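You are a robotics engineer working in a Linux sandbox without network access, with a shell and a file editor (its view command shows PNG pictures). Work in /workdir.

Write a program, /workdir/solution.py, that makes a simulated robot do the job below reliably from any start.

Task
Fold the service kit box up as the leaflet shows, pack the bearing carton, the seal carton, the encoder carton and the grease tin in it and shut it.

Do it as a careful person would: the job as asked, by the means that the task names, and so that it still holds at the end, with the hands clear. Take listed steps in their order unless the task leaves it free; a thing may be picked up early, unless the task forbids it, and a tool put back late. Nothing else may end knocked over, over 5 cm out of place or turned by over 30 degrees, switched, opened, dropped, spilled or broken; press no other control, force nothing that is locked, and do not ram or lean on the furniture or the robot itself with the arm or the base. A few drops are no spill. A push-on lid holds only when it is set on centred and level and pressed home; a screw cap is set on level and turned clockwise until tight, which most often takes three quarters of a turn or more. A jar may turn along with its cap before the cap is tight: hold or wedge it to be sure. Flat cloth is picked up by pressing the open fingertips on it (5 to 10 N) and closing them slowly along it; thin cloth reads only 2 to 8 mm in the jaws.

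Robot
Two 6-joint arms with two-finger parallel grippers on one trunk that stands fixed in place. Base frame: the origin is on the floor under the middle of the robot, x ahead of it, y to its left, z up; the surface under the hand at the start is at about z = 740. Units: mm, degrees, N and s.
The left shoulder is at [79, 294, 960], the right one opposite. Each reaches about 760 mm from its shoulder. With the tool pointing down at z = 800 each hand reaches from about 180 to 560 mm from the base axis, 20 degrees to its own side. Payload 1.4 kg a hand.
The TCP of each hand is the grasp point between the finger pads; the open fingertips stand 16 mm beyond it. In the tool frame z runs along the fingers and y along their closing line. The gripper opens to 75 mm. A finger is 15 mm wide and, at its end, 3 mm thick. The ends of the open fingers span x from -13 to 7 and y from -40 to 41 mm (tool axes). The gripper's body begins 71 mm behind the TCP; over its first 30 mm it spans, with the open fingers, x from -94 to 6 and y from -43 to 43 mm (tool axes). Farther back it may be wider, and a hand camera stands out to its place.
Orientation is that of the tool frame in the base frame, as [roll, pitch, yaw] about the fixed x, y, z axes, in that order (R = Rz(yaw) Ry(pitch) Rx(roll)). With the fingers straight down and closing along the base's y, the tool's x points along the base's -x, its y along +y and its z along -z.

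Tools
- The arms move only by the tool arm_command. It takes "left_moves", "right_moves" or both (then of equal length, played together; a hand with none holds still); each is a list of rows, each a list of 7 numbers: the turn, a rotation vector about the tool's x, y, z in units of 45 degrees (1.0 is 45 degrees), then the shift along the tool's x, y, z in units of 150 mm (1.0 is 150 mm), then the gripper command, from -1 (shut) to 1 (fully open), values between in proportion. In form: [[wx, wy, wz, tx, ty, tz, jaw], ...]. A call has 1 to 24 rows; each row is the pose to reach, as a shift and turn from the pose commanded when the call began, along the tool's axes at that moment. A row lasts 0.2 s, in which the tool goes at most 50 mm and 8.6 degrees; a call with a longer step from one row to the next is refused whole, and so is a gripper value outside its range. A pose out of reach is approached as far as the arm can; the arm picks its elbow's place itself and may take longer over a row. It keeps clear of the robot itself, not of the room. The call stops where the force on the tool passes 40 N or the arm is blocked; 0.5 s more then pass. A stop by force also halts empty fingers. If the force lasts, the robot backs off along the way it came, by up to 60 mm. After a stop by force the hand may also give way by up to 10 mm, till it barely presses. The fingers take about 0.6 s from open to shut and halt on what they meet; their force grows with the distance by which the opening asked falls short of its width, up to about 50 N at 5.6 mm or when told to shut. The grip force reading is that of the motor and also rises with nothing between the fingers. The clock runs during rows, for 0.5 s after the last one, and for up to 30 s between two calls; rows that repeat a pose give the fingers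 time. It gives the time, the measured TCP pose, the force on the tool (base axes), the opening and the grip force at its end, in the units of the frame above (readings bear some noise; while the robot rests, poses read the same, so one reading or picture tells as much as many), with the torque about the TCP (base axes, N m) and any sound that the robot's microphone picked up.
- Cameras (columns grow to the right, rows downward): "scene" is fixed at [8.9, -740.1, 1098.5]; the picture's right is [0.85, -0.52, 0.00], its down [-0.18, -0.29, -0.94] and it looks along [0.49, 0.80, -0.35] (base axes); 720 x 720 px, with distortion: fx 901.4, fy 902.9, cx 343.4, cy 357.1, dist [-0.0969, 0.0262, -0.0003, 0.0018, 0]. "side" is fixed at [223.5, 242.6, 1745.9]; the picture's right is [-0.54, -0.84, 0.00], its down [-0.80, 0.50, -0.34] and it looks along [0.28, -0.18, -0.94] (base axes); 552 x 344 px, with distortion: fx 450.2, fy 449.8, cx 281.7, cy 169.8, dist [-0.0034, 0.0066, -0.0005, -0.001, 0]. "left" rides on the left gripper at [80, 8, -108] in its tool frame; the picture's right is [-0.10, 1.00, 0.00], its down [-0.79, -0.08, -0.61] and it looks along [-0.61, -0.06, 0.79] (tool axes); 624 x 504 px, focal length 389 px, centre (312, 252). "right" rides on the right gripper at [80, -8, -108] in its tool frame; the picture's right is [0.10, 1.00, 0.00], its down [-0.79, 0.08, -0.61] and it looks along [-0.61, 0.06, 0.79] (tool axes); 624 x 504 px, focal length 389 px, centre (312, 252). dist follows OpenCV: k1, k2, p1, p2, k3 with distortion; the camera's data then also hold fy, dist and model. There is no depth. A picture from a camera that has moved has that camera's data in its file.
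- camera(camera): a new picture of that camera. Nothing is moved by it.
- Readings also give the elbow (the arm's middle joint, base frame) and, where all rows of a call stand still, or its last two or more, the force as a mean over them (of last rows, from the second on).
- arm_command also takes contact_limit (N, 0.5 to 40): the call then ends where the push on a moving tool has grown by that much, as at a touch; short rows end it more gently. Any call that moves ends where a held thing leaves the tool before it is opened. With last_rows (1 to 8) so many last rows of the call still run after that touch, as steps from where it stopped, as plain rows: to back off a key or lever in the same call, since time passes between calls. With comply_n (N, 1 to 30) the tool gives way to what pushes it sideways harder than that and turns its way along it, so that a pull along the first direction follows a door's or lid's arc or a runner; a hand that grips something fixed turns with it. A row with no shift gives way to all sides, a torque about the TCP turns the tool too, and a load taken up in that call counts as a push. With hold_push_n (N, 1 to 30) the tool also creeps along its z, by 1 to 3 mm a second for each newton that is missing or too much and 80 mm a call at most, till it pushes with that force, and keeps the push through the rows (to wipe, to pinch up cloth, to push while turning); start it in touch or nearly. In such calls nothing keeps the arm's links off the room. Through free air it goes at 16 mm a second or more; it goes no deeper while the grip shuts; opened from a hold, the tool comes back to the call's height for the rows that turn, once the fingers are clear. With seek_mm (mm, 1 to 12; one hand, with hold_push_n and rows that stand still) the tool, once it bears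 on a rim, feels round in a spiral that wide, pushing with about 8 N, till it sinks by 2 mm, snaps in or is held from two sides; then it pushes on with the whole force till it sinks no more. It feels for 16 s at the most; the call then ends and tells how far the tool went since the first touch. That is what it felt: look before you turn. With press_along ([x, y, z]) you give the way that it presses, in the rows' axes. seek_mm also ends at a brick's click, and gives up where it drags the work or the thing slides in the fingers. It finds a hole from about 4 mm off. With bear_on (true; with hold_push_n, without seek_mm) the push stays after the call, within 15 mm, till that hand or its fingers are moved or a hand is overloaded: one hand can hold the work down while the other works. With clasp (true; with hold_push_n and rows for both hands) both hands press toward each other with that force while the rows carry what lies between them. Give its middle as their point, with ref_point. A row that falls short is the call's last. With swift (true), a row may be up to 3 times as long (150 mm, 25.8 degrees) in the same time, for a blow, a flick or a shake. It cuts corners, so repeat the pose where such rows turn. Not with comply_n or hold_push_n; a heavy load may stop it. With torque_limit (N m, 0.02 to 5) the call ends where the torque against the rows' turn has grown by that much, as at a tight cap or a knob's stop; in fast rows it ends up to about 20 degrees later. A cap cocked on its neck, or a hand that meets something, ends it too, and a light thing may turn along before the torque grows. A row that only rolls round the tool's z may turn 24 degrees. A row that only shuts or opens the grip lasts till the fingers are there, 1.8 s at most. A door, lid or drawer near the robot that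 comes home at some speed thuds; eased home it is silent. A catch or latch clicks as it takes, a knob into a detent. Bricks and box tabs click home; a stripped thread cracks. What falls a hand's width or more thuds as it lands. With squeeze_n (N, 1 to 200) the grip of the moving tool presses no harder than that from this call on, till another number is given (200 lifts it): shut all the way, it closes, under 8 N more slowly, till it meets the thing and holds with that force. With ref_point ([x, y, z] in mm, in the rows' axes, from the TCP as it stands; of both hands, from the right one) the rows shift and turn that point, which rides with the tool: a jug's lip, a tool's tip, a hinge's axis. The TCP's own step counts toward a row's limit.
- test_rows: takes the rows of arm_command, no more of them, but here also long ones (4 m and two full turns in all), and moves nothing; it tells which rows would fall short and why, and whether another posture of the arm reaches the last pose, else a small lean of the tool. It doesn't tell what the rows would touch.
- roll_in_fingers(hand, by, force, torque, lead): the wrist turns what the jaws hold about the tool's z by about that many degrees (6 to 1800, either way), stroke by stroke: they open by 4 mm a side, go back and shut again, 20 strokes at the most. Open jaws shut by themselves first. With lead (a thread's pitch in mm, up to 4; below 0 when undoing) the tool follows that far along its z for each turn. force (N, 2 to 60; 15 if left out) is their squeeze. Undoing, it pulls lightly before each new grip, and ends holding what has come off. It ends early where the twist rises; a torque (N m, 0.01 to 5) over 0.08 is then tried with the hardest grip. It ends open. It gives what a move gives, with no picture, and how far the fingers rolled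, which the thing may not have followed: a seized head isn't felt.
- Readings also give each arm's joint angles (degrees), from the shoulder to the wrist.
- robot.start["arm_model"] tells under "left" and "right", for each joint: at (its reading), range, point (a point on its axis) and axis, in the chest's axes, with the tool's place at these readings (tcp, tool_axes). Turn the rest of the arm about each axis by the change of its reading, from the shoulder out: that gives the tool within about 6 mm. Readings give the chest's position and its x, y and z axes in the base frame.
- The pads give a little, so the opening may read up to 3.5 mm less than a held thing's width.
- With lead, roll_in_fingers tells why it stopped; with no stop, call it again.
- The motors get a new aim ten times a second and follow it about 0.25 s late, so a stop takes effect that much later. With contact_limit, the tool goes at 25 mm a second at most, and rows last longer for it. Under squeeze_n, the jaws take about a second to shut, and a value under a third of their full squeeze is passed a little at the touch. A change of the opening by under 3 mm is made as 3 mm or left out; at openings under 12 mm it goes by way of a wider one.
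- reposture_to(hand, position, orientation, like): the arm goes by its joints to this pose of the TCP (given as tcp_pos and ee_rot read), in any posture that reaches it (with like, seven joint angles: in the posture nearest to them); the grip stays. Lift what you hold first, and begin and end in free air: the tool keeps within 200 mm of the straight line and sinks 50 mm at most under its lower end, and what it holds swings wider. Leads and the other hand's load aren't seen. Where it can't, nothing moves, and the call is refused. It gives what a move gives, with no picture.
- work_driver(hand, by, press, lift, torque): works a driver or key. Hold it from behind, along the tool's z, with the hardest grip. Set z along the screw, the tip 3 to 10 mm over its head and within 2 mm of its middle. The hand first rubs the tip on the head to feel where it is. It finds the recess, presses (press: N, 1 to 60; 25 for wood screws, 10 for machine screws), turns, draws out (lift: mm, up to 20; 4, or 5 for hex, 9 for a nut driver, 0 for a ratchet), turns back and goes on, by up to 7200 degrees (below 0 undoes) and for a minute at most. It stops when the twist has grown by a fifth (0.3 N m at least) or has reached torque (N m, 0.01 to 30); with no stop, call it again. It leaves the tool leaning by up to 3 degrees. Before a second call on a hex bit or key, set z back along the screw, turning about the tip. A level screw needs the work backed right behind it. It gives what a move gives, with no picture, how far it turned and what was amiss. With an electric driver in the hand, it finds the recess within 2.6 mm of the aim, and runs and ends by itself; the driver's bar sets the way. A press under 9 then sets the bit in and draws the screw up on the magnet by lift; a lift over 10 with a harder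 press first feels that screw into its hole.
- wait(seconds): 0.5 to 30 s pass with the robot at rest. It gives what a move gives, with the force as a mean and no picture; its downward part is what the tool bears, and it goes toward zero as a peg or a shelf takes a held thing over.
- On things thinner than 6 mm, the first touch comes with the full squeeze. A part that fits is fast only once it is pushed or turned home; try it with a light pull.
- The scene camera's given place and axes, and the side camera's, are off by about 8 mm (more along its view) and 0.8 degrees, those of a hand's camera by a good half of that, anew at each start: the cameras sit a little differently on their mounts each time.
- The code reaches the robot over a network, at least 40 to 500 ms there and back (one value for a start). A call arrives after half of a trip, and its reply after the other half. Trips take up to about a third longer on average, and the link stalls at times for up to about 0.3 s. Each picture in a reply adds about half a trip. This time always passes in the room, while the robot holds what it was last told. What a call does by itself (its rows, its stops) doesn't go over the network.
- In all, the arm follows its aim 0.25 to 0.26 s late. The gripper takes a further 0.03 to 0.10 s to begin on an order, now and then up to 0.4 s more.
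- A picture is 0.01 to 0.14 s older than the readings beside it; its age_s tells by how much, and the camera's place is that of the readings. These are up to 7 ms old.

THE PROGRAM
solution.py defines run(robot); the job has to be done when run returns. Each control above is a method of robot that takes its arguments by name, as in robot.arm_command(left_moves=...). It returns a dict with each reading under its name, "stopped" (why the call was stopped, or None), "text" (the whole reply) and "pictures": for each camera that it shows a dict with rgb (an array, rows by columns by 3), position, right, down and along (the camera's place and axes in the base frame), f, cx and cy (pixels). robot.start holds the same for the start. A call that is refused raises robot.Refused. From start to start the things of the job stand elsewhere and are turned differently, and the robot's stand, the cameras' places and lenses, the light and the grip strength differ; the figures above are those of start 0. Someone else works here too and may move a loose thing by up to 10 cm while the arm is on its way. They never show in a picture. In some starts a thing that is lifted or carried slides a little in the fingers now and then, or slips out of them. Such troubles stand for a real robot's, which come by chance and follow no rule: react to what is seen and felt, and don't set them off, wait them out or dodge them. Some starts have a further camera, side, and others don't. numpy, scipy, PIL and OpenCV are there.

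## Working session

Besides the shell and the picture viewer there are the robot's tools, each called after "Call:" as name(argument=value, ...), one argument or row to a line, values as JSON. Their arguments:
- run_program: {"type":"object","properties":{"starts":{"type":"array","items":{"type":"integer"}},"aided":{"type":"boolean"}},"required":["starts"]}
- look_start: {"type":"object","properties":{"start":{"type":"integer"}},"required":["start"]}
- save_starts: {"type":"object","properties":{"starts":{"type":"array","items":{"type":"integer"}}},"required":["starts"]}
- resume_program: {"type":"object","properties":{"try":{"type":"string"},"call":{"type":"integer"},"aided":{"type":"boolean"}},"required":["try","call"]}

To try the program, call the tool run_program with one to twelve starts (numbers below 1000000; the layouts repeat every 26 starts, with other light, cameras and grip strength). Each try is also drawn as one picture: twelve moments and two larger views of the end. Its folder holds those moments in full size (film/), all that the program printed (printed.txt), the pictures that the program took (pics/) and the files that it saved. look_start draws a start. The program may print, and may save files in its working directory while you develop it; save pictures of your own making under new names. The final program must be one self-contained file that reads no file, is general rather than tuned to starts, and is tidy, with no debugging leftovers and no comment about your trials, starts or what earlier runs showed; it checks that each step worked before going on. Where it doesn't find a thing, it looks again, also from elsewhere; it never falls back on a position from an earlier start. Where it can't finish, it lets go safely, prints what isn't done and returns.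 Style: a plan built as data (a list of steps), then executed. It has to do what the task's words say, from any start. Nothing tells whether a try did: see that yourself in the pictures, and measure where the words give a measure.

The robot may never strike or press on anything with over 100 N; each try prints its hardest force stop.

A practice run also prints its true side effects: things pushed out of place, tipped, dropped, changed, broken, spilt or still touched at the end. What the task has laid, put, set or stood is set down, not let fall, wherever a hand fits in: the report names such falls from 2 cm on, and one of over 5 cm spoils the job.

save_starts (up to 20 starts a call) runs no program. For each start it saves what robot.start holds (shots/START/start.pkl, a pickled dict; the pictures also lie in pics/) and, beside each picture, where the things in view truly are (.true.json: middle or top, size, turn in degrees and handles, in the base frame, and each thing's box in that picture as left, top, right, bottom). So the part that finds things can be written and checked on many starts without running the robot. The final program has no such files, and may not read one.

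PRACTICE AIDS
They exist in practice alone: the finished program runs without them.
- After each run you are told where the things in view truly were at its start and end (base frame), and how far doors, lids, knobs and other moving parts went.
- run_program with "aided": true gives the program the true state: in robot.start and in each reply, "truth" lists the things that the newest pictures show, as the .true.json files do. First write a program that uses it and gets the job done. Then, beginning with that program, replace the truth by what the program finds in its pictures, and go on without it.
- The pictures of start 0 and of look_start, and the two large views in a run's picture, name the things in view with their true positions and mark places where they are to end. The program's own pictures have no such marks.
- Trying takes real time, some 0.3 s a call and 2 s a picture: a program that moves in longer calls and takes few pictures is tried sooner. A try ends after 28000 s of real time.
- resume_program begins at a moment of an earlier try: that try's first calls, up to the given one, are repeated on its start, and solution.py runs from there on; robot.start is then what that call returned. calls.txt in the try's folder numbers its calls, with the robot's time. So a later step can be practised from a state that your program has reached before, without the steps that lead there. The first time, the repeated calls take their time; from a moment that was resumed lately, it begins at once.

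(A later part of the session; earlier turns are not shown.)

Call:
run_program(
  starts=[0,2,4,5,17,22],
  aided=true,
)

```text
start 0: the program ran to its end; ended at 1881 s after 1020 calls; force stops 0; side effects: none; picture: runs/113_start0/film.png
truly, at the start (base frame, mm): service kit box middle [486.0, -14.0, 741.0], turned -12.0 degrees; bearing carton middle [465.0, -266.0, 748.0], turned -118.0 degrees; service kit box inside top [486.0, -12.0, 743.0], turned -12.0 degrees; seal carton middle [378.0, -371.0, 748.0], turned 101.0 degrees; encoder carton middle [453.0, 384.0, 749.0], turned -117.0 degrees; grease tin middle [716.0, 294.0, 749.0], turned -147.0 degrees; service kit box left lid wing middle [427.0, 219.0, 741.0], turned to 0.0 degrees (shut 90.0, open 0.0); service kit box left front ear middle [347.0, -94.0, 741.0], turned to -0.0 degrees (shut 90.0, open 0.0); service kit box left back ear middle [393.0, 116.0, 741.0], turned to 0.0 degrees (shut 90.0, open 0.0); service kit box inner wall middle [450.0, -178.0, 741.0], turned to -0.0 degrees (shut 90.0, open 0.0); service kit box wall top middle [456.0, -149.0, 741.0], turned to -0.0 degrees (shut 90.0, open 0.0); service kit box front wall middle [463.0, -120.0, 741.0], turned to -0.0 degrees (shut 90.0, open 0.0); service kit box lid middle [531.0, 193.0, 741.0], turned to 0.0 degrees (shut 90.0, open 0.0); service kit box back wall middle [509.0, 92.0, 741.0], turned to -0.0 degrees (shut 90.0, open 0.0); service kit box left side middle [370.0, 11.0, 741.0], turned to 0.0 degrees (shut 90.0, open 0.0); service kit box lid flap middle [552.0, 289.0, 741.0], turned to 0.0 degrees (shut 90.0, open 0.0)
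truly, at the end (base frame, mm): service kit box middle [496.0, -39.0, 741.0], turned 15.0 degrees; bearing carton middle [459.0, -274.0, 748.0], turned -103.0 degrees; service kit box inside top [496.0, -37.0, 743.0], turned 15.0 degrees; seal carton middle [378.0, -371.0, 748.0], turned 101.0 degrees; encoder carton middle [449.0, -25.0, 752.0], turned 98.0 degrees; grease tin middle [716.0, 294.0, 749.0], turned -147.0 degrees; service kit box lid flap middle [432.0, 206.0, 870.0], turned to 70.2 degrees (shut 90.0, open 0.0); service kit box left lid wing middle [365.0, 118.0, 828.0], turned to 89.1 degrees (shut 90.0, open 0.0); service kit box lid middle [448.0, 147.0, 809.0], turned to -0.3 degrees (shut 90.0, open 0.0); service kit box right lid wing middle [533.0, 161.0, 828.0], turned to 92.8 degrees (shut 90.0, open 0.0); service kit box left front ear middle [455.0, -131.0, 769.0], turned to 89.6 degrees (shut 90.0, open 0.0); service kit box wall top middle [516.0, -115.0, 795.0], turned to 80.9 degrees (shut 90.0, open 0.0); service kit box left side middle [407.0, -62.0, 768.0], turned to 88.7 degrees (shut 90.0, open 0.0); service kit box inner wall middle [515.0, -111.0, 769.0], turned to 98.2 degrees (shut 90.0, open 0.0); service kit box front wall middle [517.0, -118.0, 768.0], turned to 89.5 degrees (shut 90.0, open 0.0); service kit box left back ear middle [416.0, 21.0, 769.0], turned to 88.6 degrees (shut 90.0, open 0.0)
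truly, parts that move: service kit box left lid wing turns from 90 (shut) to 0 (open) degrees: 0 at the start, 0 to 155.5 on the way, 89.1 at the end; service kit box left front ear turns from 90 (shut) to 0 (open) degrees: -0 at the start, -40 to 156.6 on the way, 89.6 at the end; service kit box left back ear turns from 90 (shut) to 0 (open) degrees: 0 at the start, -39.9 to 155.7 on the way, 88.6 at the end; service kit box inner wall turns from 90 (shut) to 0 (open) degrees: -0 at the start, -0.8 to 109.3 on the way, 98.2 at the end; service kit box wall top turns from 90 (shut) to 0 (open) degrees: -0 at the start, -0.8 to 95 on the way, 80.9 at the end; service kit box front wall turns from 90 (shut) to 0 (open) degrees: -0 at the start, -1.9 to 90.5 on the way, 89.5 at the end; service kit box lid turns from 90 (shut) to 0 (open) degrees: 0 at the start, -0.9 to 12.1 on the way, -0.3 at the end; service kit box back wall turns from 90 (shut) to 0 (open) degrees: -0 at the start, -1.5 to 90.5 on the way, 31.5 at the end
pack encoder carton: it is not seen in the box
pack grease tin: it is out of reach
pack grease tin: it is out of reach
pack grease tin: it is out of reach
pack grease tin: it is out of reach
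pack grease tin: it is out of reach
pack grease tin: it is out of reach
pack grease tin: it is out of reach
pack grease tin: it is out of reach

start 2: the program ran to its end; ended at 1449 s after 636 calls; force stops 2, the hardest at 40 N; side effects: none; picture: runs/113_start2/film.png
truly, at the start (base frame, mm): service kit box middle [494.0, -39.0, 741.0], turned 17.0 degrees; bearing carton middle [428.0, -493.0, 748.0], turned -107.0 degrees; service kit box inside top [493.0, -37.0, 743.0], turned 17.0 degrees; seal carton middle [619.0, -381.0, 748.0], turned 171.0 degrees; encoder carton middle [453.0, 408.0, 749.0], turned -44.0 degrees; grease tin middle [605.0, 320.0, 749.0], turned -2.0 degrees; service kit box left lid wing middle [328.0, 135.0, 741.0], turned to 0.0 degrees (shut 90.0, open 0.0); service kit box left back ear middle [350.0, 29.0, 741.0], turned to 0.0 degrees (shut 90.0, open 0.0); service kit box left side middle [381.0, -73.0, 741.0], turned to 0.0 degrees (shut 90.0, open 0.0); service kit box lid middle [432.0, 163.0, 741.0], turned to 0.0 degrees (shut 90.0, open 0.0); service kit box left front ear middle [412.0, -176.0, 741.0], turned to -0.0 degrees (shut 90.0, open 0.0); service kit box back wall middle [462.0, 65.0, 741.0], turned to -0.0 degrees (shut 90.0, open 0.0); service kit box lid flap middle [403.0, 257.0, 741.0], turned to 0.0 degrees (shut 90.0, open 0.0); service kit box front wall middle [525.0, -143.0, 741.0], turned to -0.0 degrees (shut 90.0, open 0.0); service kit box wall top middle [534.0, -171.0, 741.0], turned to -0.0 degrees (shut 90.0, open 0.0); service kit box right lid wing middle [534.0, 198.0, 741.0], turned to 0.0 degrees (shut 90.0, open 0.0)
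truly, at the end (base frame, mm): service kit box middle [373.0, -275.0, 741.0], turned -9.0 degrees; bearing carton middle [428.0, -493.0, 748.0], turned -107.0 degrees; service kit box inside top [373.0, -273.0, 743.0], turned -9.0 degrees; seal carton middle [619.0, -381.0, 748.0], turned 171.0 degrees; encoder carton middle [444.0, 466.0, 749.0], turned -64.0 degrees; grease tin middle [605.0, 320.0, 749.0], turned -2.0 degrees; service kit box inner wall middle [358.0, -369.0, 804.0], turned to 73.9 degrees (shut 90.0, open 0.0); service kit box wall top middle [355.0, -389.0, 786.0], turned to 20.2 degrees (shut 90.0, open 0.0); service kit box left front ear middle [297.0, -343.0, 770.0], turned to 87.8 degrees (shut 90.0, open 0.0); service kit box front wall middle [358.0, -372.0, 762.0], turned to 50.9 degrees (shut 90.0, open 0.0); service kit box left side middle [280.0, -260.0, 768.0], turned to 85.1 degrees (shut 90.0, open 0.0); service kit box right front ear middle [424.0, -363.0, 770.0], turned to 88.0 degrees (shut 90.0, open 0.0); service kit box right side middle [466.0, -289.0, 768.0], turned to 85.3 degrees (shut 90.0, open 0.0); service kit box right back ear middle [449.0, -206.0, 770.0], turned to 86.9 degrees (shut 90.0, open 0.0); service kit box left back ear middle [295.0, -153.0, 768.0], turned to -3.8 degrees (shut 90.0, open 0.0); service kit box back wall middle [390.0, -168.0, 741.0], turned to -0.0 degrees (shut 90.0, open 0.0)
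truly, parts that move: service kit box left lid wing turns from 90 (shut) to 0 (open) degrees: 0 at the start, 0 to 0.1 on the way, 0.1 at the end; service kit box left back ear turns from 90 (shut) to 0 (open) degrees: 0 at the start, -23.8 to 156.2 on the way, -3.8 at the end; service kit box left side turns from 90 (shut) to 0 (open) degrees: 0 at the start, 0 to 147.6 on the way, 85.1 at the end; service kit box lid turns from 90 (shut) to 0 (open) degrees: 0 at the start, -1 to 0.6 on the way, -0 at the end; service kit box left front ear turns from 90 (shut) to 0 (open) degrees: -0 at the start, -23.6 to 156 on the way, 87.8 at the end; service kit box back wall turns from 90 (shut) to 0 (open) degrees: -0 at the start, -2 to 3.2 on the way, -0 at the end; service kit box lid flap turns from 90 (shut) to 0 (open) degrees: 0 at the start, 0 to 1.2 on the way, 1.2 at the end; service kit box front wall turns from 90 (shut) to 0 (open) degrees: -0 at the start, -0.1 to 95.4 on the way, 50.9 at the end
roll inner: stopped in row 3 (left hand): the arm was blocked (hand on something outside); the commanded pose is now the measured one
roll inner: stopped in row 1 (left hand): the arm was blocked (hand on something outside); the commanded pose is now the measured one
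roll inner: the fingertip has slipped over the wall's top
roll inner: the right arm was stopped on its way
roll inner: stopped in row 1 (right hand): the force on the tool passed its limit at 40 N (the readings are from after the stop); the commanded pose is now the measured one
roll inner: the box does not look as it should
roll inner: the box does not look as it should
roll inner: the box does not look as it should
roll inner: the box does not look as it should

start 4: the program crashed; ended at 1973 s after 919 calls; force stops 0; side effects: none; picture: runs/113_start4/film.png
truly, at the start (base frame, mm): service kit box middle [397.0, 138.0, 741.0], turned 179.0 degrees; bearing carton middle [406.0, -265.0, 748.0], turned -160.0 degrees; service kit box inside top [397.0, 136.0, 743.0], turned 179.0 degrees; seal carton middle [612.0, -259.0, 748.0], turned -100.0 degrees; encoder carton middle [432.0, 418.0, 749.0], turned 36.0 degrees; grease tin middle [567.0, 480.0, 749.0], turned -174.0 degrees; service kit box right lid wing middle [284.0, -74.0, 741.0], turned to 0.0 degrees (shut 90.0, open 0.0); service kit box right back ear middle [276.0, 34.0, 741.0], turned to 0.0 degrees (shut 90.0, open 0.0); service kit box lid middle [392.0, -73.0, 741.0], turned to 0.0 degrees (shut 90.0, open 0.0); service kit box right front ear middle [282.0, 249.0, 741.0], turned to -0.0 degrees (shut 90.0, open 0.0); service kit box back wall middle [394.0, 30.0, 741.0], turned to -0.0 degrees (shut 90.0, open 0.0); service kit box front wall middle [400.0, 246.0, 741.0], turned to -0.0 degrees (shut 90.0, open 0.0); service kit box wall top middle [400.0, 276.0, 741.0], turned to -0.0 degrees (shut 90.0, open 0.0); service kit box lid flap middle [389.0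, -172.0, 741.0], turned to 0.0 degrees (shut 90.0, open 0.0); service kit box right side middle [279.0, 141.0, 741.0], turned to 0.0 degrees (shut 90.0, open 0.0); service kit box inner wall middle [401.0, 306.0, 741.0], turned to -0.0 degrees (shut 90.0, open 0.0)
truly, at the end (base frame, mm): service kit box middle [489.0, 10.0, 741.0], turned 167.0 degrees; bearing carton middle [541.0, 34.0, 751.0], turned -102.0 degrees; service kit box inside top [489.0, 8.0, 743.0], turned 167.0 degrees; seal carton middle [459.0, 45.0, 751.0], turned -92.0 degrees; encoder carton middle [515.0, -29.0, 752.0], turned -14.0 degrees; grease tin middle [441.0, -11.0, 752.0], turned 69.0 degrees; service kit box right side middle [399.0, 31.0, 768.0], turned to 88.7 degrees (shut 90.0, open 0.0); service kit box right back ear middle [410.0, -52.0, 769.0], turned to 90.1 degrees (shut 90.0, open 0.0); service kit box back wall middle [465.0, -92.0, 754.0], turned to 28.7 degrees (shut 90.0, open 0.0); service kit box right front ear middle [446.0, 101.0, 769.0], turned to 89.6 degrees (shut 90.0, open 0.0); service kit box right lid wing middle [363.0, -155.0, 822.0], turned to 96.0 degrees (shut 90.0, open 0.0); service kit box wall top middle [507.0, 86.0, 795.0], turned to 79.7 degrees (shut 90.0, open 0.0); service kit box inner wall middle [506.0, 83.0, 770.0], turned to 99.4 degrees (shut 90.0, open 0.0); service kit box front wall middle [508.0, 90.0, 768.0], turned to 89.6 degrees (shut 90.0, open 0.0); service kit box left back ear middle [532.0, -81.0, 769.0], turned to 89.7 degrees (shut 90.0, open 0.0); service kit box lid middle [445.0, -181.0, 803.0], turned to -1.1 degrees (shut 90.0, open 0.0)
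truly, parts that move: service kit box right lid wing turns from 90 (shut) to 0 (open) degrees: 0 at the start, 0 to 168.9 on the way, 96 at the end; service kit box right back ear turns from 90 (shut) to 0 (open) degrees: 0 at the start, -44.1 to 161.3 on the way, 90.1 at the end; service kit box lid turns from 90 (shut) to 0 (open) degrees: 0 at the start, -1.3 to 14.3 on the way, -1.1 at the end; service kit box right front ear turns from 90 (shut) to 0 (open) degrees: -0 at the start, -44.1 to 156.5 on the way, 89.6 at the end; service kit box back wall turns from 90 (shut) to 0 (open) degrees: -0 at the start, -0.2 to 90.5 on the way, 28.7 at the end; service kit box front wall turns from 90 (shut) to 0 (open) degrees: -0 at the start, -1.1 to 90.9 on the way, 89.6 at the end; service kit box wall top turns from 90 (shut) to 0 (open) degrees: -0 at the start, -0.3 to 97.1 on the way, 79.7 at the end; service kit box lid flap turns from 90 (shut) to 0 (open) degrees: 0 at the start, 0 to 126.6 on the way, 63.6 at the end
Traceback (most recent call last):
  File "solution.py", line 2464, in run
    try: work(job)
         ~~~~^^^^^
  File "solution.py", line 2461, in work
    job.spy.say('LEFT',[str(s) for s in carry_out(job,make_plan(job))])
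                                        ~~~~~~~~~^^^^^^^^^^^^^^^^^^^^
  File "solution.py", line 2356, in carry_out
    step.act(job, *arrange(job, plan[k:], step.comfort + 3 * bool(step.tries)))
                   ~~~~~~~^^^^^^^^^^^^^^^^^^^^^^^^^^^^^^^^^^^^^^^^^^^^^^^^^^^^
  File "solution.py", line 1603, in arrange
    job.note("==", steps[0], [(w.hand, getattr(w.detail, "stance", None) or [getattr(d, "stance", d) for d in w.detail], round(float(w.cost), 1)) for w in ways])
                                                                                                              ^^^^^^^^
TypeError: 'NoneType' object is not iterable

start 5: the program ran to its end; ended at 1801 s after 999 calls; force stops 0; side effects: none; picture: runs/113_start5/film.png
truly, at the start (base frame, mm): service kit box middle [401.0, -96.0, 741.0], turned -20.0 degrees; bearing carton middle [651.0, -328.0, 748.0], turned 82.0 degrees; service kit box inside top [402.0, -95.0, 743.0], turned -20.0 degrees; seal carton middle [581.0, -176.0, 748.0], turned -37.0 degrees; encoder carton middle [475.0, 305.0, 749.0], turned 20.0 degrees; grease tin middle [389.0, 347.0, 749.0], turned -164.0 degrees; service kit box left back ear middle [327.0, 45.0, 741.0], turned to 0.0 degrees (shut 90.0, open 0.0); service kit box left lid wing middle [373.0, 142.0, 741.0], turned to 0.0 degrees (shut 90.0, open 0.0); service kit box back wall middle [438.0, 5.0, 741.0], turned to -0.0 degrees (shut 90.0, open 0.0); service kit box lid middle [473.0, 102.0, 741.0], turned to 0.0 degrees (shut 90.0, open 0.0); service kit box left side middle [290.0, -56.0, 741.0], turned to 0.0 degrees (shut 90.0, open 0.0); service kit box lid flap middle [506.0, 195.0, 741.0], turned to 0.0 degrees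 (shut 90.0, open 0.0); service kit box right lid wing middle [575.0, 69.0, 741.0], turned to 0.0 degrees (shut 90.0, open 0.0); service kit box right back ear middle [549.0, -35.0, 741.0], turned to 0.0 degrees (shut 90.0, open 0.0); service kit box left front ear middle [253.0, -157.0, 741.0], turned to -0.0 degrees (shut 90.0, open 0.0); service kit box inner wall middle [344.0, -254.0, 741.0], turned to -0.0 degrees (shut 90.0, open 0.0)
truly, at the end (base frame, mm): service kit box middle [530.0, -64.0, 741.0], turned 32.0 degrees; bearing carton middle [651.0, -328.0, 748.0], turned 82.0 degrees; service kit box inside top [529.0, -63.0, 743.0], turned 32.0 degrees; seal carton middle [581.0, -176.0, 748.0], turned -37.0 degrees; encoder carton middle [475.0, 305.0, 749.0], turned 20.0 degrees; grease tin middle [389.0, 348.0, 749.0], turned -162.0 degrees; service kit box left front ear middle [518.0, -164.0, 769.0], turned to 89.6 degrees (shut 90.0, open 0.0); service kit box wall top middle [572.0, -131.0, 795.0], turned to 82.1 degrees (shut 90.0, open 0.0); service kit box inner wall middle [569.0, -127.0, 769.0], turned to 97.0 degrees (shut 90.0, open 0.0); service kit box front wall middle [573.0, -134.0, 768.0], turned to 89.5 degrees (shut 90.0, open 0.0); service kit box left side middle [452.0, -113.0, 768.0], turned to 88.8 degrees (shut 90.0, open 0.0); service kit box lid flap middle [378.0, 182.0, 799.0], turned to 67.1 degrees (shut 90.0, open 0.0); service kit box left lid wing middle [344.0, 66.0, 785.0], turned to 82.7 degrees (shut 90.0, open 0.0); service kit box lid middle [420.0, 114.0, 764.0], turned to -1.2 degrees (shut 90.0, open 0.0); service kit box left back ear middle [435.0, -29.0, 769.0], turned to 86.5 degrees (shut 90.0, open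 0.0); service kit box right side middle [608.0, -15.0, 768.0], turned to 88.9 degrees (shut 90.0, open 0.0)
truly, parts that move: service kit box left back ear turns from 90 (shut) to 0 (open) degrees: 0 at the start, -19.2 to 155.7 on the way, 86.5 at the end; service kit box left lid wing turns from 90 (shut) to 0 (open) degrees: 0 at the start, 0 to 151.4 on the way, 82.7 at the end; service kit box back wall turns from 90 (shut) to 0 (open) degrees: -0 at the start, -2 to 1 on the way, -0 at the end; service kit box lid turns from 90 (shut) to 0 (open) degrees: 0 at the start, -1.5 to 12.3 on the way, -1.2 at the end; service kit box left side turns from 90 (shut) to 0 (open) degrees: 0 at the start, 0 to 143.5 on the way, 88.8 at the end; service kit box lid flap turns from 90 (shut) to 0 (open) degrees: 0 at the start, -0.1 to 122.9 on the way, 67.1 at the end; service kit box right lid wing turns from 90 (shut) to 0 (open) degrees: 0 at the start, 0 to 170.3 on the way, 92.1 at the end; service kit box right back ear turns from 90 (shut) to 0 (open) degrees: 0 at the start, -20 to 154.2 on the way, 86.2 at the end
pinch flap: a pose was out of reach

start 17: the program crashed; ended at 1585 s after 876 calls; force stops 0; side effects: none; picture: runs/113_start17/film.png
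truly, at the start (base frame, mm): service kit box middle [391.0, -77.0, 741.0], turned 0.0 degrees; bearing carton middle [302.0, -438.0, 748.0], turned 109.0 degrees; service kit box inside top [391.0, -75.0, 743.0], turned 0.0 degrees; seal carton middle [438.0, -441.0, 748.0], turned -105.0 degrees; encoder carton middle [551.0, 367.0, 749.0], turned 67.0 degrees; grease tin middle [265.0, 311.0, 749.0], turned 45.0 degrees; service kit box left back ear middle [273.0, 31.0, 741.0], turned to 0.0 degrees (shut 90.0, open 0.0); service kit box left lid wing middle [284.0, 138.0, 741.0], turned to 0.0 degrees (shut 90.0, open 0.0); service kit box back wall middle [391.0, 31.0, 741.0], turned to -0.0 degrees (shut 90.0, open 0.0); service kit box left side middle [272.0, -76.0, 741.0], turned to 0.0 degrees (shut 90.0, open 0.0); service kit box lid middle [391.0, 134.0, 741.0], turned to 0.0 degrees (shut 90.0, open 0.0); service kit box left front ear middle [272.0, -184.0, 741.0], turned to -0.0 degrees (shut 90.0, open 0.0); service kit box front wall middle [390.0, -185.0, 741.0], turned to -0.0 degrees (shut 90.0, open 0.0); service kit box wall top middle [390.0, -215.0, 741.0], turned to -0.0 degrees (shut 90.0, open 0.0); service kit box inner wall middle [390.0, -244.0, 741.0], turned to -0.0 degrees (shut 90.0, open 0.0); service kit box lid flap middle [391.0, 233.0, 741.0], turned to 0.0 degrees (shut 90.0, open 0.0)
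truly, at the end (base frame, mm): service kit box middle [413.0, -88.0, 741.0], turned -1.0 degrees; bearing carton middle [368.0, -119.0, 751.0], turned -91.0 degrees; service kit box inside top [413.0, -86.0, 743.0], turned -1.0 degrees; seal carton middle [448.0, -119.0, 751.0], turned 88.0 degrees; encoder carton middle [374.0, -52.0, 752.0], turned -91.0 degrees; grease tin middle [457.0, -50.0, 752.0], turned 118.0 degrees; service kit box left side middle [321.0, -85.0, 768.0], turned to 89.5 degrees (shut 90.0, open 0.0); service kit box wall top middle [411.0, -166.0, 795.0], turned to 78.8 degrees (shut 90.0, open 0.0); service kit box left back ear middle [352.0, -7.0, 768.0], turned to 88.9 degrees (shut 90.0, open 0.0); service kit box inner wall middle [411.0, -162.0, 770.0], turned to 100.3 degrees (shut 90.0, open 0.0); service kit box front wall middle [411.0, -169.0, 768.0], turned to 89.6 degrees (shut 90.0, open 0.0); service kit box back wall middle [415.0, 16.0, 757.0], turned to 34.5 degrees (shut 90.0, open 0.0); service kit box left lid wing middle [329.0, 94.0, 833.0], turned to 87.6 degrees (shut 90.0, open 0.0); service kit box right back ear middle [477.0, -10.0, 768.0], turned to 88.2 degrees (shut 90.0, open 0.0); service kit box right side middle [504.0, -90.0, 768.0], turned to 89.1 degrees (shut 90.0, open 0.0); service kit box lid flap middle [419.0, 162.0, 880.0], turned to 61.8 degrees (shut 90.0, open 0.0)
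truly, parts that move: service kit box left back ear turns from 90 (shut) to 0 (open) degrees: 0 at the start, -40.4 to 156.4 on the way, 88.9 at the end; service kit box left lid wing turns from 90 (shut) to 0 (open) degrees: 0 at the start, 0 to 157.4 on the way, 87.6 at the end; service kit box back wall turns from 90 (shut) to 0 (open) degrees: -0 at the start, -2.8 to 90.5 on the way, 34.5 at the end; service kit box left side turns from 90 (shut) to 0 (open) degrees: 0 at the start, 0 to 150.7 on the way, 89.5 at the end; service kit box lid turns from 90 (shut) to 0 (open) degrees: 0 at the start, -0.9 to 12.7 on the way, -0.1 at the end; service kit box left front ear turns from 90 (shut) to 0 (open) degrees: -0 at the start, -40.5 to 156.1 on the way, 89.6 at the end; service kit box front wall turns from 90 (shut) to 0 (open) degrees: -0 at the start, -0.6 to 90.6 on the way, 89.6 at the end; service kit box wall top turns from 90 (shut) to 0 (open) degrees: -0 at the start, -0.4 to 85 on the way, 78.8 at the end
pinch wing-: a pose was out of reach
Traceback (most recent call last):
  File "solution.py", line 2464, in run
    try: work(job)
         ~~~~^^^^^
  File "solution.py", line 2461, in work
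    job.spy.say('LEFT',[str(s) for s in carry_out(job,make_plan(job))])
                                        ~~~~~~~~~^^^^^^^^^^^^^^^^^^^^
  File "solution.py", line 2356, in carry_out
    step.act(job, *arrange(job, plan[k:], step.comfort + 3 * bool(step.tries)))
                   ~~~~~~~^^^^^^^^^^^^^^^^^^^^^^^^^^^^^^^^^^^^^^^^^^^^^^^^^^^^
  File "solution.py", line 1603, in arrange
    job.note("==", steps[0], [(w.hand, getattr(w.detail, "stance", None) or [getattr(d, "stance", d) for d in w.detail], round(float(w.cost), 1)) for w in ways])
                                                                                                              ^^^^^^^^
TypeError: 'NoneType' object is not iterable

start 22: the program crashed; ended at 1679 s after 960 calls; force stops 0; side effects: none; picture: runs/113_start22/film.png
truly, at the start (base frame, mm): service kit box middle [358.0, -40.0, 741.0], turned 14.0 degrees; bearing carton middle [476.0, -356.0, 748.0], turned -117.0 degrees; service kit box inside top [358.0, -38.0, 743.0], turned 14.0 degrees; seal carton middle [366.0, -389.0, 748.0], turned -89.0 degrees; encoder carton middle [249.0, 346.0, 749.0], turned 137.0 degrees; grease tin middle [395.0, 337.0, 749.0], turned 50.0 degrees; service kit box back wall middle [333.0, 65.0, 741.0], turned to -0.0 degrees (shut 90.0, open 0.0); service kit box wall top middle [390.0, -174.0, 741.0], turned to -0.0 degrees (shut 90.0, open 0.0); service kit box inner wall middle [397.0, -203.0, 741.0], turned to -0.0 degrees (shut 90.0, open 0.0); service kit box front wall middle [383.0, -145.0, 741.0], turned to -0.0 degrees (shut 90.0, open 0.0); service kit box lid middle [309.0, 166.0, 741.0], turned to 0.0 degrees (shut 90.0, open 0.0); service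 kit box left front ear middle [269.0, -172.0, 741.0], turned to -0.0 degrees (shut 90.0, open 0.0); service kit box right back ear middle [448.0, 92.0, 741.0], turned to 0.0 degrees (shut 90.0, open 0.0); service kit box left back ear middle [218.0, 37.0, 741.0], turned to 0.0 degrees (shut 90.0, open 0.0); service kit box right lid wing middle [412.0, 194.0, 741.0], turned to 0.0 degrees (shut 90.0, open 0.0); service kit box left lid wing middle [204.0, 144.0, 741.0], turned to 0.0 degrees (shut 90.0, open 0.0)
truly, at the end (base frame, mm): service kit box middle [433.0, -68.0, 741.0], turned 14.0 degrees; bearing carton middle [397.0, -109.0, 751.0], turned 14.0 degrees; service kit box inside top [433.0, -66.0, 743.0], turned 14.0 degrees; seal carton middle [477.0, -87.0, 751.0], turned 14.0 degrees; encoder carton middle [394.0, -39.0, 752.0], turned -157.0 degrees; grease tin middle [460.0, -24.0, 752.0], turned -88.0 degrees; service kit box lid flap middle [372.0, 178.0, 872.0], turned to 67.1 degrees (shut 90.0, open 0.0); service kit box right lid wing middle [472.0, 132.0, 829.0], turned to 92.4 degrees (shut 90.0, open 0.0); service kit box lid middle [387.0, 118.0, 810.0], turned to -0.2 degrees (shut 90.0, open 0.0); service kit box left lid wing middle [305.0, 90.0, 829.0], turned to 90.6 degrees (shut 90.0, open 0.0); service kit box wall top middle [452.0, -144.0, 795.0], turned to 81.2 degrees (shut 90.0, open 0.0); service kit box inner wall middle [452.0, -140.0, 769.0], turned to 98.0 degrees (shut 90.0, open 0.0); service kit box front wall middle [453.0, -147.0, 768.0], turned to 89.5 degrees (shut 90.0, open 0.0); service kit box left side middle [344.0, -90.0, 768.0], turned to 89.0 degrees (shut 90.0, open 0.0); service kit box right front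 ear middle [513.0, -128.0, 769.0], turned to 89.6 degrees (shut 90.0, open 0.0); service kit box left back ear middle [354.0, -6.0, 769.0], turned to 88.7 degrees (shut 90.0, open 0.0)
truly, parts that move: service kit box back wall turns from 90 (shut) to 0 (open) degrees: -0 at the start, -2.4 to 90.5 on the way, 32 at the end; service kit box wall top turns from 90 (shut) to 0 (open) degrees: -0 at the start, -1.1 to 87.3 on the way, 81.2 at the end; service kit box inner wall turns from 90 (shut) to 0 (open) degrees: -0 at the start, -0.9 to 126.3 on the way, 98 at the end; service kit box front wall turns from 90 (shut) to 0 (open) degrees: -0 at the start, -1 to 90.6 on the way, 89.5 at the end; service kit box lid turns from 90 (shut) to 0 (open) degrees: 0 at the start, -0.9 to 12.5 on the way, -0.2 at the end; service kit box left front ear turns from 90 (shut) to 0 (open) degrees: -0 at the start, -28.2 to 156 on the way, 89.6 at the end; service kit box right back ear turns from 90 (shut) to 0 (open) degrees: 0 at the start, -16.6 to 155.1 on the way, 87.3 at the end; service kit box left back ear turns from 90 (shut) to 0 (open) degrees: 0 at the start, -28.1 to 156.2 on the way, 88.7 at the end
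pack seal carton: the fingers did not close on it
pack bearing carton: it is not seen in the box
pack bearing carton: it is out of reach
Traceback (most recent call last):
  File "solution.py", line 2464, in run
    try: work(job)
         ~~~~^^^^^
  File "solution.py", line 2461, in work
    job.spy.say('LEFT',[str(s) for s in carry_out(job,make_plan(job))])
                                        ~~~~~~~~~^^^^^^^^^^^^^^^^^^^^
  File "solution.py", line 2356, in carry_out
    step.act(job, *arrange(job, plan[k:], step.comfort + 3 * bool(step.tries)))
                   ~~~~~~~^^^^^^^^^^^^^^^^^^^^^^^^^^^^^^^^^^^^^^^^^^^^^^^^^^^^
  File "solution.py", line 1603, in arrange
    job.note("==", steps[0], [(w.hand, getattr(w.detail, "stance", None) or [getattr(d, "stance", d) for d in w.detail], round(float(w.cost), 1)) for w in ways])
                                                                                                              ^^^^^^^^
TypeError: 'NoneType' object is not iterable
```

```bash
cd /workdir; for s in 4 17 22; do echo "--- $s"; bash dev/br.sh 113_start$s | cut -c1-230; grep CHECKP runs/113_start$s/trace.txt | tail -3 | tr '\n' ' '; done
```

```text
--- 4
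16 pinch flap  (R,(0,1,15),40,1.0) -> 15(-4) @389,135,179  t=87
32 pinch flap  (R,(0,1,15),40,1.0) -> 23(-3) @389,134,178  t=115
47 pinch flap  (R,(0,1,15),40,1.0) -> 30(-3) @390,134,178  t=141
62 pinch flap  (R,(0,1,15),40,1.2) -> 64 {77 awkward pinch side+ 20.0 to [380. 120.] 210.0} @385,124,209  t=210
91 pinch side+  (L,(28,1,15),52,1.1) -> 19 @378,124,209  t=236
106 pinch side+  (L,(28,1,0),40,1.2) -> 27(+4) @379,124,209  t=261
120 fold side+  (L,(28,1,15),0.3) -> {133 ! stopped in row 1 (left hand): the held thing left the tool; the commanded pose is now the} 66(+3) @389,132,210  t=292
139 pinch side-  (L,(-55,-1,0),52,2.3) -> 14 @395,136,209  t=321
154 pinch side-  (L,(-55,-1,0),52,2.5) -> 26 @394,134,210  t=348
169 pinch side-  (L,(-55,-1,0),52,2.4) -> 42 @392,133,209  t=375
184 fold side-  (L,(-55,-1,0),0.6) -> 71 @392,133,209  t=404
202 press side+  (R,(28,-1,42),1.6),(L,(-0.0),-40,0.6) -> 82/0/0 @392,133,209  t=442
223 press side+  (R,(55,-1,30),1.8),(L,(-0.0),-40,0.6) -> 88/0/0 @391,132,209  t=488
244 press side-  (L,(28,-1,42),2.4),(R,(45.0),110,0.4) -> 82/0/0 {264 awkward twist front ear+ 20.0 to [380. 160.] 165.0} @381,161,166  t=578
279 twist front ear+  (L,(-1,0),0,2.2),(R,-45,(160.0),0.2) -> 90/87 @384,159,165  t=621
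297 twist front ear-  (L,(1,15),25,2.6),(R,45,(160.0),0.4) -> 88(+3)/81 {314 awkward twist back ear+ 20.0 to [405. 80.] 210.0} @405,78,210  t=732
329 twist back ear+  (R,(-1,0),25,2.4),(L,0,(-160.0),0.2) -> 83(-3)/89 @407,79,210  t=772
346 twist back ear+  (R,(-1,0),0,2.7),(L,0,(-160.0),0.2) -> 86/89 {362 awkward twist back ear- 20.0 to [380. 0.] 180.0} @384,1,180  t=869
377 twist back ear-  (R,(1,15),0,2.4),(L,45,(-160.0),0.2) -> 90(-5)/82 @385,-0,180 be-=90(-5) t=912
394 curl top  (L,(0,-1,8),0.8),(R,15,20,1.2) -> 0/7 @385,-0,180 be-=90(-5) t=954
410 curl top  (L,(0,-1,8),1.0),(R,15,20,1.2) -> 0/40 @386,-0,180 be-=90(-5) t=984
425 hoist front  (L,(-15,-1,8),3.0),(R,15,20,1.2) -> 25(+9)/49(-13) @386,1,180 fr=25(+9) to=49(-13) t=1022
443 roll inner  (L,(40,-1,-8),3.8),(R,15,20,1.2) -> {472 ! stopped in row 2 (left hand): the held thing left the tool; the commanded pose is now the} {475 ! stopped in row 1 (left hand): the held thing left the tool; the commanded
499 roll inner  (L,(40,-1,-8),3.4),(R,15,20,1.4) -> {526 ! stopped in row 2 (left hand): the held thing left the tool; the commanded pose is now the} {528 ! stopped in row 1 (left hand): the held thing left the tool; the commanded
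556 pinch wing-  (R,(250,1,0),52,1.3) -> 21 @426,1,150 to=81(-6) t=1314
571 pinch wing-  (R,(250,1,0),52,1.3) -> 39 @425,1,149 to=81(-6) t=1340
586 fold wing-  (R,(205,1,0),0.4) -> 71 @425,2,149 to=81(-6) t=1369
604 fold wing-  (R,(205,1,0),0.5) -> 96 {622 awkward pinch wing+ 20.0 to [505. -40.] 150.0} @505,-40,149 be+=86(-6) to=81(-6) t=1438
636 pinch wing+  (R,(205,-1,15),40,1.0) -> 14 @501,-41,149 be+=86(-7) to=81(-6) t=1465
651 pinch wing+  (R,(205,-1,15),40,1.0) -> 22 @500,-43,149 be+=86(-8) to=81(-6) t=1492
666 pinch wing+  (R,(205,-1,15),40,1.0) -> 28 @498,-44,149 be+=86(-9) to=81(-6) t=1520
681 pinch wing+  (R,(205,-1,15),40,1.6) -> 38 @495,-46,150 be+=86(-10) to=81(-6) t=1546
696 fold wing+  (R,(205,-1,15),0.2) -> 69 @494,-49,150 be+=86(-10) to=81(-6) t=1576
714 fold wing+  (R,(205,-1,15),0.3) -> {728 ! stopped in row 2 (right hand): the held thing left the tool; the commanded pose is now th} 96 @495,-50,150 be+=86(-10) to=81(-6) t=1608
733 peel back  (R,(-25,1,15),42,2.1),(L,(40,-1,15),0.1) -> 11/0 @499,-48,151 be+=86(-11) to=80(-5) t=1656
756 peel back  (R,(-25,1,42),55,1.2),(L,(-48,-1,0),0.2) -> 16/0 @501,-47,151 be+=88(-13) to=81(-6) t=1704
780 raise back  (R,(-30,1,10),1.1),(L,(40,-1,15),0.1) -> 34/-0 {810 awkward pack encoder carton 20.0 to [480. 0.] 150.0} @478,2,154 be+=90(-16) to=80(-5) t=1797
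825 pack encoder carton  (L,180,30,(46.0),0.0),(L,0,30,2.2) -> @480,1,153 be+=90(-16) to=80(-5) t=1830
846 pack grease tin  (L,195,30,(46.0),0.0),(L,270,30,1.7) -> @476,1,154 be+=90(-14) to=80(-5) t=1865
866 pack seal carton  (R,165,30,(46.0),0.0),(R,90,30,1.5) -> @475,2,154 be+=90(-14) to=80(-5) t=1902
888 pack bearing carton  (R,270,30,(44.0),0.0),(R,90,30,1.5) -> {905 awkward shut lid 20.0 to [480. 0.] 165.0} @482,8,167 be+=90(-15) to=80(-6) in=99(-5) t=1971
862 CHECKPOINT 862 884 CHECKPOINT 884 905 CHECKPOINT 905 --- 17
16 pinch side-  (R,(28,-1,15),40,1.4) -> 12 @379,-72,-0  t=79
31 pinch side-  (R,(28,-1,15),40,1.6) -> 22 @377,-72,-0  t=100
45 pinch side-  (R,(28,-1,15),40,1.7) -> 33 @378,-73,0  t=122
60 fold side-  (R,(-55,-1,15),0.8) -> 62 {78 awkward pinch side+ 20.0 to [ 330. -120.] -15.0} @336,-120,-14  t=178
90 pinch side+  (R,(-55,1,0),52,2.5) -> 16 @340,-119,-14  t=200
104 pinch side+  (R,(-55,1,0),52,2.7) -> 33(+3) @338,-117,-14  t=221
119 fold side+  (R,(-55,1,0),0.6) -> 66 {137 awkward press side- 5.5 to [380. -80.] 0.0} @376,-80,-0  t=286
149 press side-  (R,(28,-1,30),1.8),(L,(45.0),110,0.8) -> 78/0/0 @375,-80,-0  t=320
170 press side-  (L,(55,1,30),1.7),(R,(45.0),-40,0.7) -> 85/0/0 @377,-79,-1  t=358
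191 press side+  (R,(28,1,42),2.3),(L,(-45.0),110,0.6) -> 80/0/0 @376,-81,-1  t=395
212 press side+  (R,(28,1,42),2.2),(L,(-45.0),110,0.6) -> 82/0/0 @375,-81,-1  t=432
233 twist front ear-  (R,(-1,0),25,2.6),(L,45,(160.0),0.2) -> 87/85 @378,-78,-1  t=478
251 twist front ear+  (R,(1,15),0,2.4),(L,-45,(160.0),0.2) -> 89(+3)/82 {268 awkward twist back ear- 20.0 to [355. 0.] -15.0} @359,-2,-15  t=567
282 twist back ear-  (L,(-1,0),25,2.5),(R,0,(-160.0),0.1) -> 89(-4)/86 @360,-1,-15  t=605
300 twist back ear+  (L,(1,15),25,2.6),(R,45,(-160.0),0.5) -> 88(-3)/82 @362,-1,-16  t=648
317 curl top  (R,(0,1,-8),1.3),(L,-15,20,0.8) -> 11/2 {332 awkward hoist front 5.6 to [405. 0.] 15.0} @406,-1,14  t=741
346 hoist front  (R,(-15,1,32),3.0),(L,15,20,1.2) -> 24/6(+42) {365 awkward roll inner 20.0 to [330. -80.] 0.0} @330,-80,0 to=6(+41) in=42(-42) t=824
377 roll inner  (R,(-40,1,-8),3.5),(L,-15,20,1.2) -> {400 ! stopped in row 1 (right hand): the held thing left the tool; the commanded pose is now th} @328,-78,-0 to=85(-5) in=94(+6) t=882
421 pinch wing+  (L,(250,-1,-10),52,3.1) -> 20 @329,-76,-0 to=85(-5) in=94(+6) t=904
436 pinch wing+  (L,(250,-1,-10),52,3.1) -> 34 @328,-79,0 to=85(-5) in=94(+6) t=926
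451 fold wing+  (L,(205,-1,0),0.7) -> 69 @324,-82,1 to=85(-5) in=94(+6) t=952
469 fold wing+  (L,(205,-1,0),0.6) -> 93 {487 awkward pinch wing- 20.0 to [ 430. -120.] 15.0} @430,-122,15 in=95(+5) t=1013
502 pinch wing-  (L,(205,1,15),40,1.3) -> {512 ! left hand out of reach, approached as far as the arm can: row 2 (row 2: the arm would mee} {513 TROUBLE pinch wing- a pose was out of reach} 0 @413,-122,17 in=95(+6) t=1041
525 pinch wing-  (L,(205,1,0),40,2.6) -> 10 @411,-123,17 in=95(+6) t=1068
540 pinch wing-  (L,(205,1,0),40,3.0) -> 18 @412,-123,16 in=95(+6) t=1088
554 pinch wing-  (L,(205,1,0),40,3.0) -> 25 @412,-123,16 in=95(+6) t=1107
568 pinch wing-  (L,(205,1,0),40,2.9) -> 31 @413,-124,16 in=95(+6) t=1126
582 fold wing-  (L,(205,1,0),0.7) -> 46(+8) @423,-122,13 in=95(+6) w-=46(+8) t=1148
599 fold wing-  (L,(205,1,15),0.3) -> 68 @428,-121,13 fr=90(-5) t=1171
617 fold wing-  (L,(250,1,15),0.3) -> 88 @427,-121,12 fr=90(-6) t=1195
634 pinch flap  (L,(0,-1,15),40,1.1) -> 11 @426,-118,12 fr=90(-6) t=1218
648 pinch flap  (L,(0,-1,15),40,1.1) -> 20 @426,-117,12 fr=90(-7) t=1240
663 pinch flap  (L,(0,-1,15),40,1.1) -> 26(-4) @426,-116,12 fr=90(-7) t=1260
677 pinch flap  (L,(0,-1,15),40,1.5) -> 31(-3) @426,-117,13 fr=90(-7) t=1280
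691 pinch flap  (L,(-30,-1,0),40,1.8) -> 64(-3) @434,-111,15 fr=90(-7) t=1300
705 peel back  (L,(25,-1,30),42,2.5),(R,(-40,1,15),0.1) -> 12(-3)/-1(+3) @436,-111,15  t=1341
728 raise back  (L,(0,-1,10),1.0),(R,(-40,1,15),0.1) -> 32(-7)/-0(+12) @437,-117,15 ba=32(-7) li=-0(+12) t=1380
752 raise back  (L,(0,-1,10),0.4),(R,(-40,1,15),0.1) -> 35/0 @440,-124,15  t=1413
779 pack encoder carton  (L,180,15,(46.0),0.0),(L,90,15,1.6) -> @440,-122,15  t=1454
802 pack grease tin  (L,90,30,(46.0),0.0),(L,180,30,4.0) -> @440,-124,15  t=1488
824 pack seal carton  (R,0,0,(46.0),0.0),(R,270,0,1.7) -> @438,-122,15  t=1521
845 pack bearing carton  (R,180,0,(44.0),0.0),(R,270,0,1.0) -> {862 awkward shut lid 20.0 to [405. -80.] 0.0} @405,-86,-1  t=1584
820 CHECKPOINT 820 841 CHECKPOINT 841 862 CHECKPOINT 862 --- 22
16 pinch side-  (R,(-55,-1,42),40,3.1) -> 5 @351,-42,14  t=75
30 pinch side-  (R,(-55,-1,42),40,3.0) -> 17 @351,-43,14  t=95
45 pinch side-  (R,(-55,-1,42),40,3.0) -> 24 @350,-43,14  t=116
60 pinch side-  (R,(-55,-1,42),40,3.4) -> 32 @352,-43,14  t=136
74 fold side-  (R,(-55,-1,42),1.2) -> 68 {91 awkward pinch side+ 20.0 to [ 355. -120.] -30.0} @359,-117,-29  t=194
103 pinch side+  (R,(-55,1,0),52,1.9) -> 22(-10) @361,-116,-29 s+=22(-10) t=215
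118 pinch side+  (R,(-55,1,0),52,2.0) -> 46 @361,-116,-29  t=234
132 fold side+  (R,(-55,1,0),0.5) -> 72 @361,-116,-29  t=256
149 press side-  (L,(28,1,42),1.6),(R,(45.0),-40,0.7) -> 80/0/0 @360,-115,-29  t=285
169 press side-  (L,(28,1,42),1.6),(R,(45.0),-40,0.7) -> 84/0/0 @361,-115,-29  t=320
190 press side+  (R,(28,1,42),2.4),(L,(-45.0),110,0.4) -> 81/0/0 @359,-116,-29  t=358
211 press side+  (R,(28,1,42),2.3),(L,(-45.0),110,0.4) -> 84/0/0 {232 awkward twist front ear- 20.0 to [ 355. -160.] 0.0} @356,-158,-0  t=434
244 twist front ear-  (R,(-1,0),25,2.7),(L,-45,(160.0),0.2) -> 89/84 @357,-156,-0  t=468
260 twist front ear+  (R,(1,15),0,2.1),(L,0,(160.0),0.4) -> 89/84 {277 awkward twist back ear- 20.0 to [355. 0.] -30.0} @354,-1,-30  t=558
289 twist back ear-  (L,(-1,0),0,2.1),(R,45,(-160.0),0.2) -> 89/84 @355,-0,-29  t=590
306 twist back ear+  (L,(1,15),25,2.7),(R,45,(-160.0),0.5) -> 87/84 @355,1,-29  t=636
323 curl top  (R,(-15,1,-20),1.6),(L,-15,20,0.9) -> 0/0 @353,0,-30  t=670
337 curl top  (R,(0,1,-20),1.6),(L,-15,20,0.9) -> 0/0 @354,-0,-30  t=694
352 curl top  (R,(0,1,-20),1.6),(L,-15,20,0.9) -> 0/0 @354,-0,-30  t=716
366 curl top  (R,(15,1,-20),2.1),(L,15,20,1.2) -> 13/-0 {381 awkward hoist front 20.0 to [355. -80.] 0.0} @357,-78,-1 fe-=88(+5) t=791
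394 hoist front  (R,(15,1,8),3.7),(L,-15,20,1.2) -> 27(-3)/1(+43) @356,-79,-0 fe-=88(+5) to=1(+43) in=41(-41) t=827
413 roll inner  (R,(-40,1,-8),5.2),(L,15,45,2.1) -> {440 ! stopped in row 1 (right hand): the held thing left the tool; the commanded pose is now th} {444 ! stopped in row 5 (right hand): the held thing left the tool; the commande
475 pinch wing+  (L,(250,-1,0),52,1.3) -> 22 @428,-42,30 to=85(-5) in=94(+6) t=987
491 pinch wing+  (L,(250,-1,0),52,1.2) -> 35 @427,-44,31 to=85(-5) in=94(+6) t=1007
505 fold wing+  (L,(205,-1,0),0.4) -> 42 @418,-61,35 in=94(+6) t=1030
524 fold wing+  (L,(205,-1,0),0.7) -> 70 @418,-62,35 in=94(+6) t=1056
541 fold wing+  (L,(205,-1,-10),1.1) -> 93(-4) {559 awkward pinch wing- 20.0 to [430. -80.] 15.0} @431,-80,16 in=94(+6) t=1111
571 pinch wing-  (L,(205,1,15),40,1.3) -> 11 @427,-80,17 in=94(+6) t=1131
586 pinch wing-  (L,(205,1,0),40,1.7) -> 19 @427,-80,16 fr=91(-5) in=94(+6) t=1151
599 pinch wing-  (L,(205,1,0),40,1.7) -> 26 @427,-79,16 fr=90(-5) in=94(+6) t=1172
614 pinch wing-  (L,(205,1,15),40,1.9) -> 36 @428,-77,15 fr=89(-5) in=94(+6) t=1194
629 fold wing-  (L,(205,1,15),0.3) -> 68 @428,-74,14 fr=89(-5) in=94(+6) t=1217
647 fold wing-  (L,(228,1,15),0.3) -> 91 @429,-74,14 fr=89(-5) in=94(+6) t=1240
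664 pinch flap  (L,(0,-1,15),40,1.1) -> 13(-4) @429,-69,14 fr=90(-6) in=94(+6) t=1263
679 pinch flap  (L,(0,-1,15),40,1.1) -> 20(-3) @428,-69,14 fr=90(-6) in=94(+6) t=1283
693 pinch flap  (L,(0,-1,15),40,1.1) -> 26(-3) @428,-69,14 fr=90(-7) in=94(+6) t=1304
707 pinch flap  (L,(0,-1,15),40,1.5) -> 31 @428,-69,14 fr=90(-7) in=94(+6) t=1326
722 pinch flap  (L,(0,-1,15),40,1.2) -> 44(-3) @428,-70,14 fr=90(-7) in=94(+6) t=1346
737 fold flap  (L,(0,-1,15),0.4) -> 69(-3) @428,-70,14 fr=89(-7) in=94(+6) t=1366
754 peel back  (L,(25,-1,30),48,2.2),(R,(0,1,15),0.1) -> 15/0 @427,-69,14 to=83(-7) t=1406
778 raise back  (L,(0,-1,10),1.4),(R,(-40,1,15),0.1) -> 33(-5)/-0(+8) @429,-70,14 to=81(-6) ba=33(-5) li=-0(+8) t=1446
808 pack encoder carton  (L,165,0,(46.0),0.0),(L,180,0,2.5) -> @427,-72,14 to=81(-5) li=-0(+8) t=1486
836 pack grease tin  (L,240,15,(46.0),0.0),(L,90,15,1.2) -> @425,-74,14 to=81(-6) t=1524
857 pack seal carton  (R,270,15,(50.0),0.0),(R,270,15,1.2) -> {864 TROUBLE pack seal carton the fingers did not close on it} @427,-72,14 to=81(-7) t=1555
880 pack seal carton  (R,270,15,(50.0),0.0),(R,270,15,1.2) -> @426,-70,14 to=81(-7) t=1584
901 pack bearing carton  (R,180,15,(44.0),0.0),(R,270,15,1.1) -> {918 TROUBLE pack bearing carton it is not seen in the box} {948 TROUBLE pack bearing carton it is out of reach} @428,-72,14 to=81(-12) t=1678
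853 CHECKPOINT 853 897 CHECKPOINT 897 960 CHECKPOINT 960 
```

```bash
cd /workdir; for s in 0 2 4 5 17 22; do r=113_start$s; echo -n "$r "; grep -o 't=[0-9]*/[0-9]*/[0-9.]*' runs/$r/trace.txt | tail -1 | tr '\n' ' '; grep -o 't=[0-9]*/[0-9]*/[0-9.]*' runs/$r/trace.txt | awk -F/ '{s+=$3; if($3>m)m=$3} END {printf "looks %d cpu %d max %d ",NR,s,m}'; ls runs/$r/pics | grep -c png; done; ls -la --time-style=full-iso runs/113_start*/trace.txt | cut -c30-; grep -o 't=[0-9]*/[0-9]*/[0-9.]*' runs/113_start17/trace.txt | tr '\n' ' '; head -30 runs/113_start17/calls.txt | cut -c1-150; nproc; free -m
```

```text
113_start0 t=1879/2035/1.7 looks 129 cpu 255 max 11 262
113_start2 t=1408/5438/778.7 looks 80 cpu 3959 max 833 149
113_start4 t=1971/2128/1.3 looks 118 cpu 394 max 186 200
113_start5 t=1800/1976/5.4 looks 134 cpu 275 max 9 219
113_start17 t=1584/1727/1.4 looks 116 cpu 220 max 9 202
113_start22 t=1678/1805/2.3 looks 126 cpu 237 max 9 233
3 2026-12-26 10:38:12.930057310 +0000 runs/113_start0/trace.txt
0 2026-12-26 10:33:02.638057310 +0000 runs/113_start17/trace.txt
4 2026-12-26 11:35:15.882057310 +0000 runs/113_start2/trace.txt
4 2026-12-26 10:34:17.298057310 +0000 runs/113_start22/trace.txt
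9 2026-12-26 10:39:57.838057310 +0000 runs/113_start4/trace.txt
9 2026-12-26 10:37:11.398057310 +0000 runs/113_start5/trace.txt
t=63/112/0.6 t=79/123/2.7 t=84/126/0.8 t=100/141/2.9 t=105/144/0.9 t=122/161/2.6 t=126/165/0.9 t=147/180/2.5 t=166/217/0.8 t=178/228/1.2 t=182/233/0.8 t=200/246/2.6 t=204/249/0.6 t=221/260/2.8 t=225/263/0.8 t=245/277/2.9 t=273/321/0.8 t=286/331/1.7 t=297/343/1.0 t=306/349/0.5 t=320/364/4.6 t=337/378/0.9 t=344/382/0.6 t=358/402/4.7 t=372/412/0.8 t=380/417/0.5 t=395/440/4.7 t=408/450/1.0 t=418/456/0.6 t=432/476/4.6 t=447/482/0.8 t=453/486/0.6 t=478/513/7.8 t=492/523/0.7 t=499/528/0.7 t=519/563/8.7 t=554/618/0.9 t=567/627/1.4 t=574/631/0.6 t=580/635/0.6 t=605/675/9.5 t=621/687/0.9 t=627/692/0.6 t=648/716/8.1 t=664/726/0.6 t=672/730/0.6 t=683/744/4.4 t=726/855/0.8 t=741/867/1.5 t=752/874/0.7 t=760/879/0.6 t=777/902/6.4 t=812/964/0.6 t=824/975/1.7 t=830/983/0.8 t=836/988/0.7 t=882/1019/1.2 t=886/1022/0.8 t=904/1039/3.7 t=909/1046/0.9 t=926/1064/3.2 t=932/1069/1.0 t=952/1089/3.3 t=956/1094/0.9 t=976/1112/2.8 t=999/1149/0.9 t=1013/1161/1.6 t=1018/1171/2.2 t=1041/1190/5.0 t=1052/1195/0.5 t=1068/1212/3.0 t=1073/1218/0.9 t=1088/1234/2.5 t=1092/1238/0.7 t=1107/1252/2.1 t=1111/1256/0.8 t=1126/1270/2.7 t=1130/1274/0.8 t=1148/1293/2.9 t=1152/1296/0.7 t=1171/1314/3.1 t=1176/1318/0.8 t=1195/1333/2.9 t=1202/1338/0.6 t=1218/1354/3.4 t=1224/1359/0.6 t=1240/1373/2.4 t=1244/1376/0.7 t=1260/1393/3.0 t=1264/1396/0.8 t=1280/1411/2.3 t=1284/1415/0.8 t=1300/1431/2.8 t=1309/1438/0.8 t=1322/1447/0.6 t=1341/1477/6.9 t=1350/1483/0.6 t=1363/1497/2.0 t=1380/1524/6.6 t=1389/1529/0.6 t=1398/1541/2.0 t=1413/1567/6.4 t=1430/1581/0.2 t=1446/1590/0.6 t=1454/1596/0.5 t=1463/1610/0.7 t=1478/1624/2.1 t=1488/1630/0.5 t=1498/1644/0.3 t=1513/1654/0.6 t=1521/1659/0.5 t=1531/1670/0.3 t=1546/1680/0.7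 t=1554/1685/0.6 t=1570/1716/0.6 t=1584/1727/1.4 1 16.5 s arm_command
2 16.6 s camera
3 18.8 s arm_command
4 18.9 s camera
5 21.6 s arm_command
6 21.7 s camera
7 24.5 s arm_command
8 24.6 s camera
9 29.0 s arm_command
10 29.1 s camera
11 33.8 s arm_command
12 33.9 s camera
13 37.7 s arm_command
14 37.9 s camera
15 41.3 s arm_command
16 41.4 s camera
17 59.2 s arm_command
18 62.8 s arm_command
19 62.9 s camera
20 65.0 s arm_command
21 65.9 s arm_command
22 66.8 s arm_command
23 68.4 s arm_command
24 69.5 s arm_command
25 71.1 s arm_command
26 73.1 s arm_command
27 74.1 s arm_command
28 76.6 s arm_command
29 79.1 s arm_command
30 79.2 s camera
2
               total        used        free      shared  buff/cache   available
Mem:            3984         355        3613          13         255        3629
Swap:              0           0           0
```

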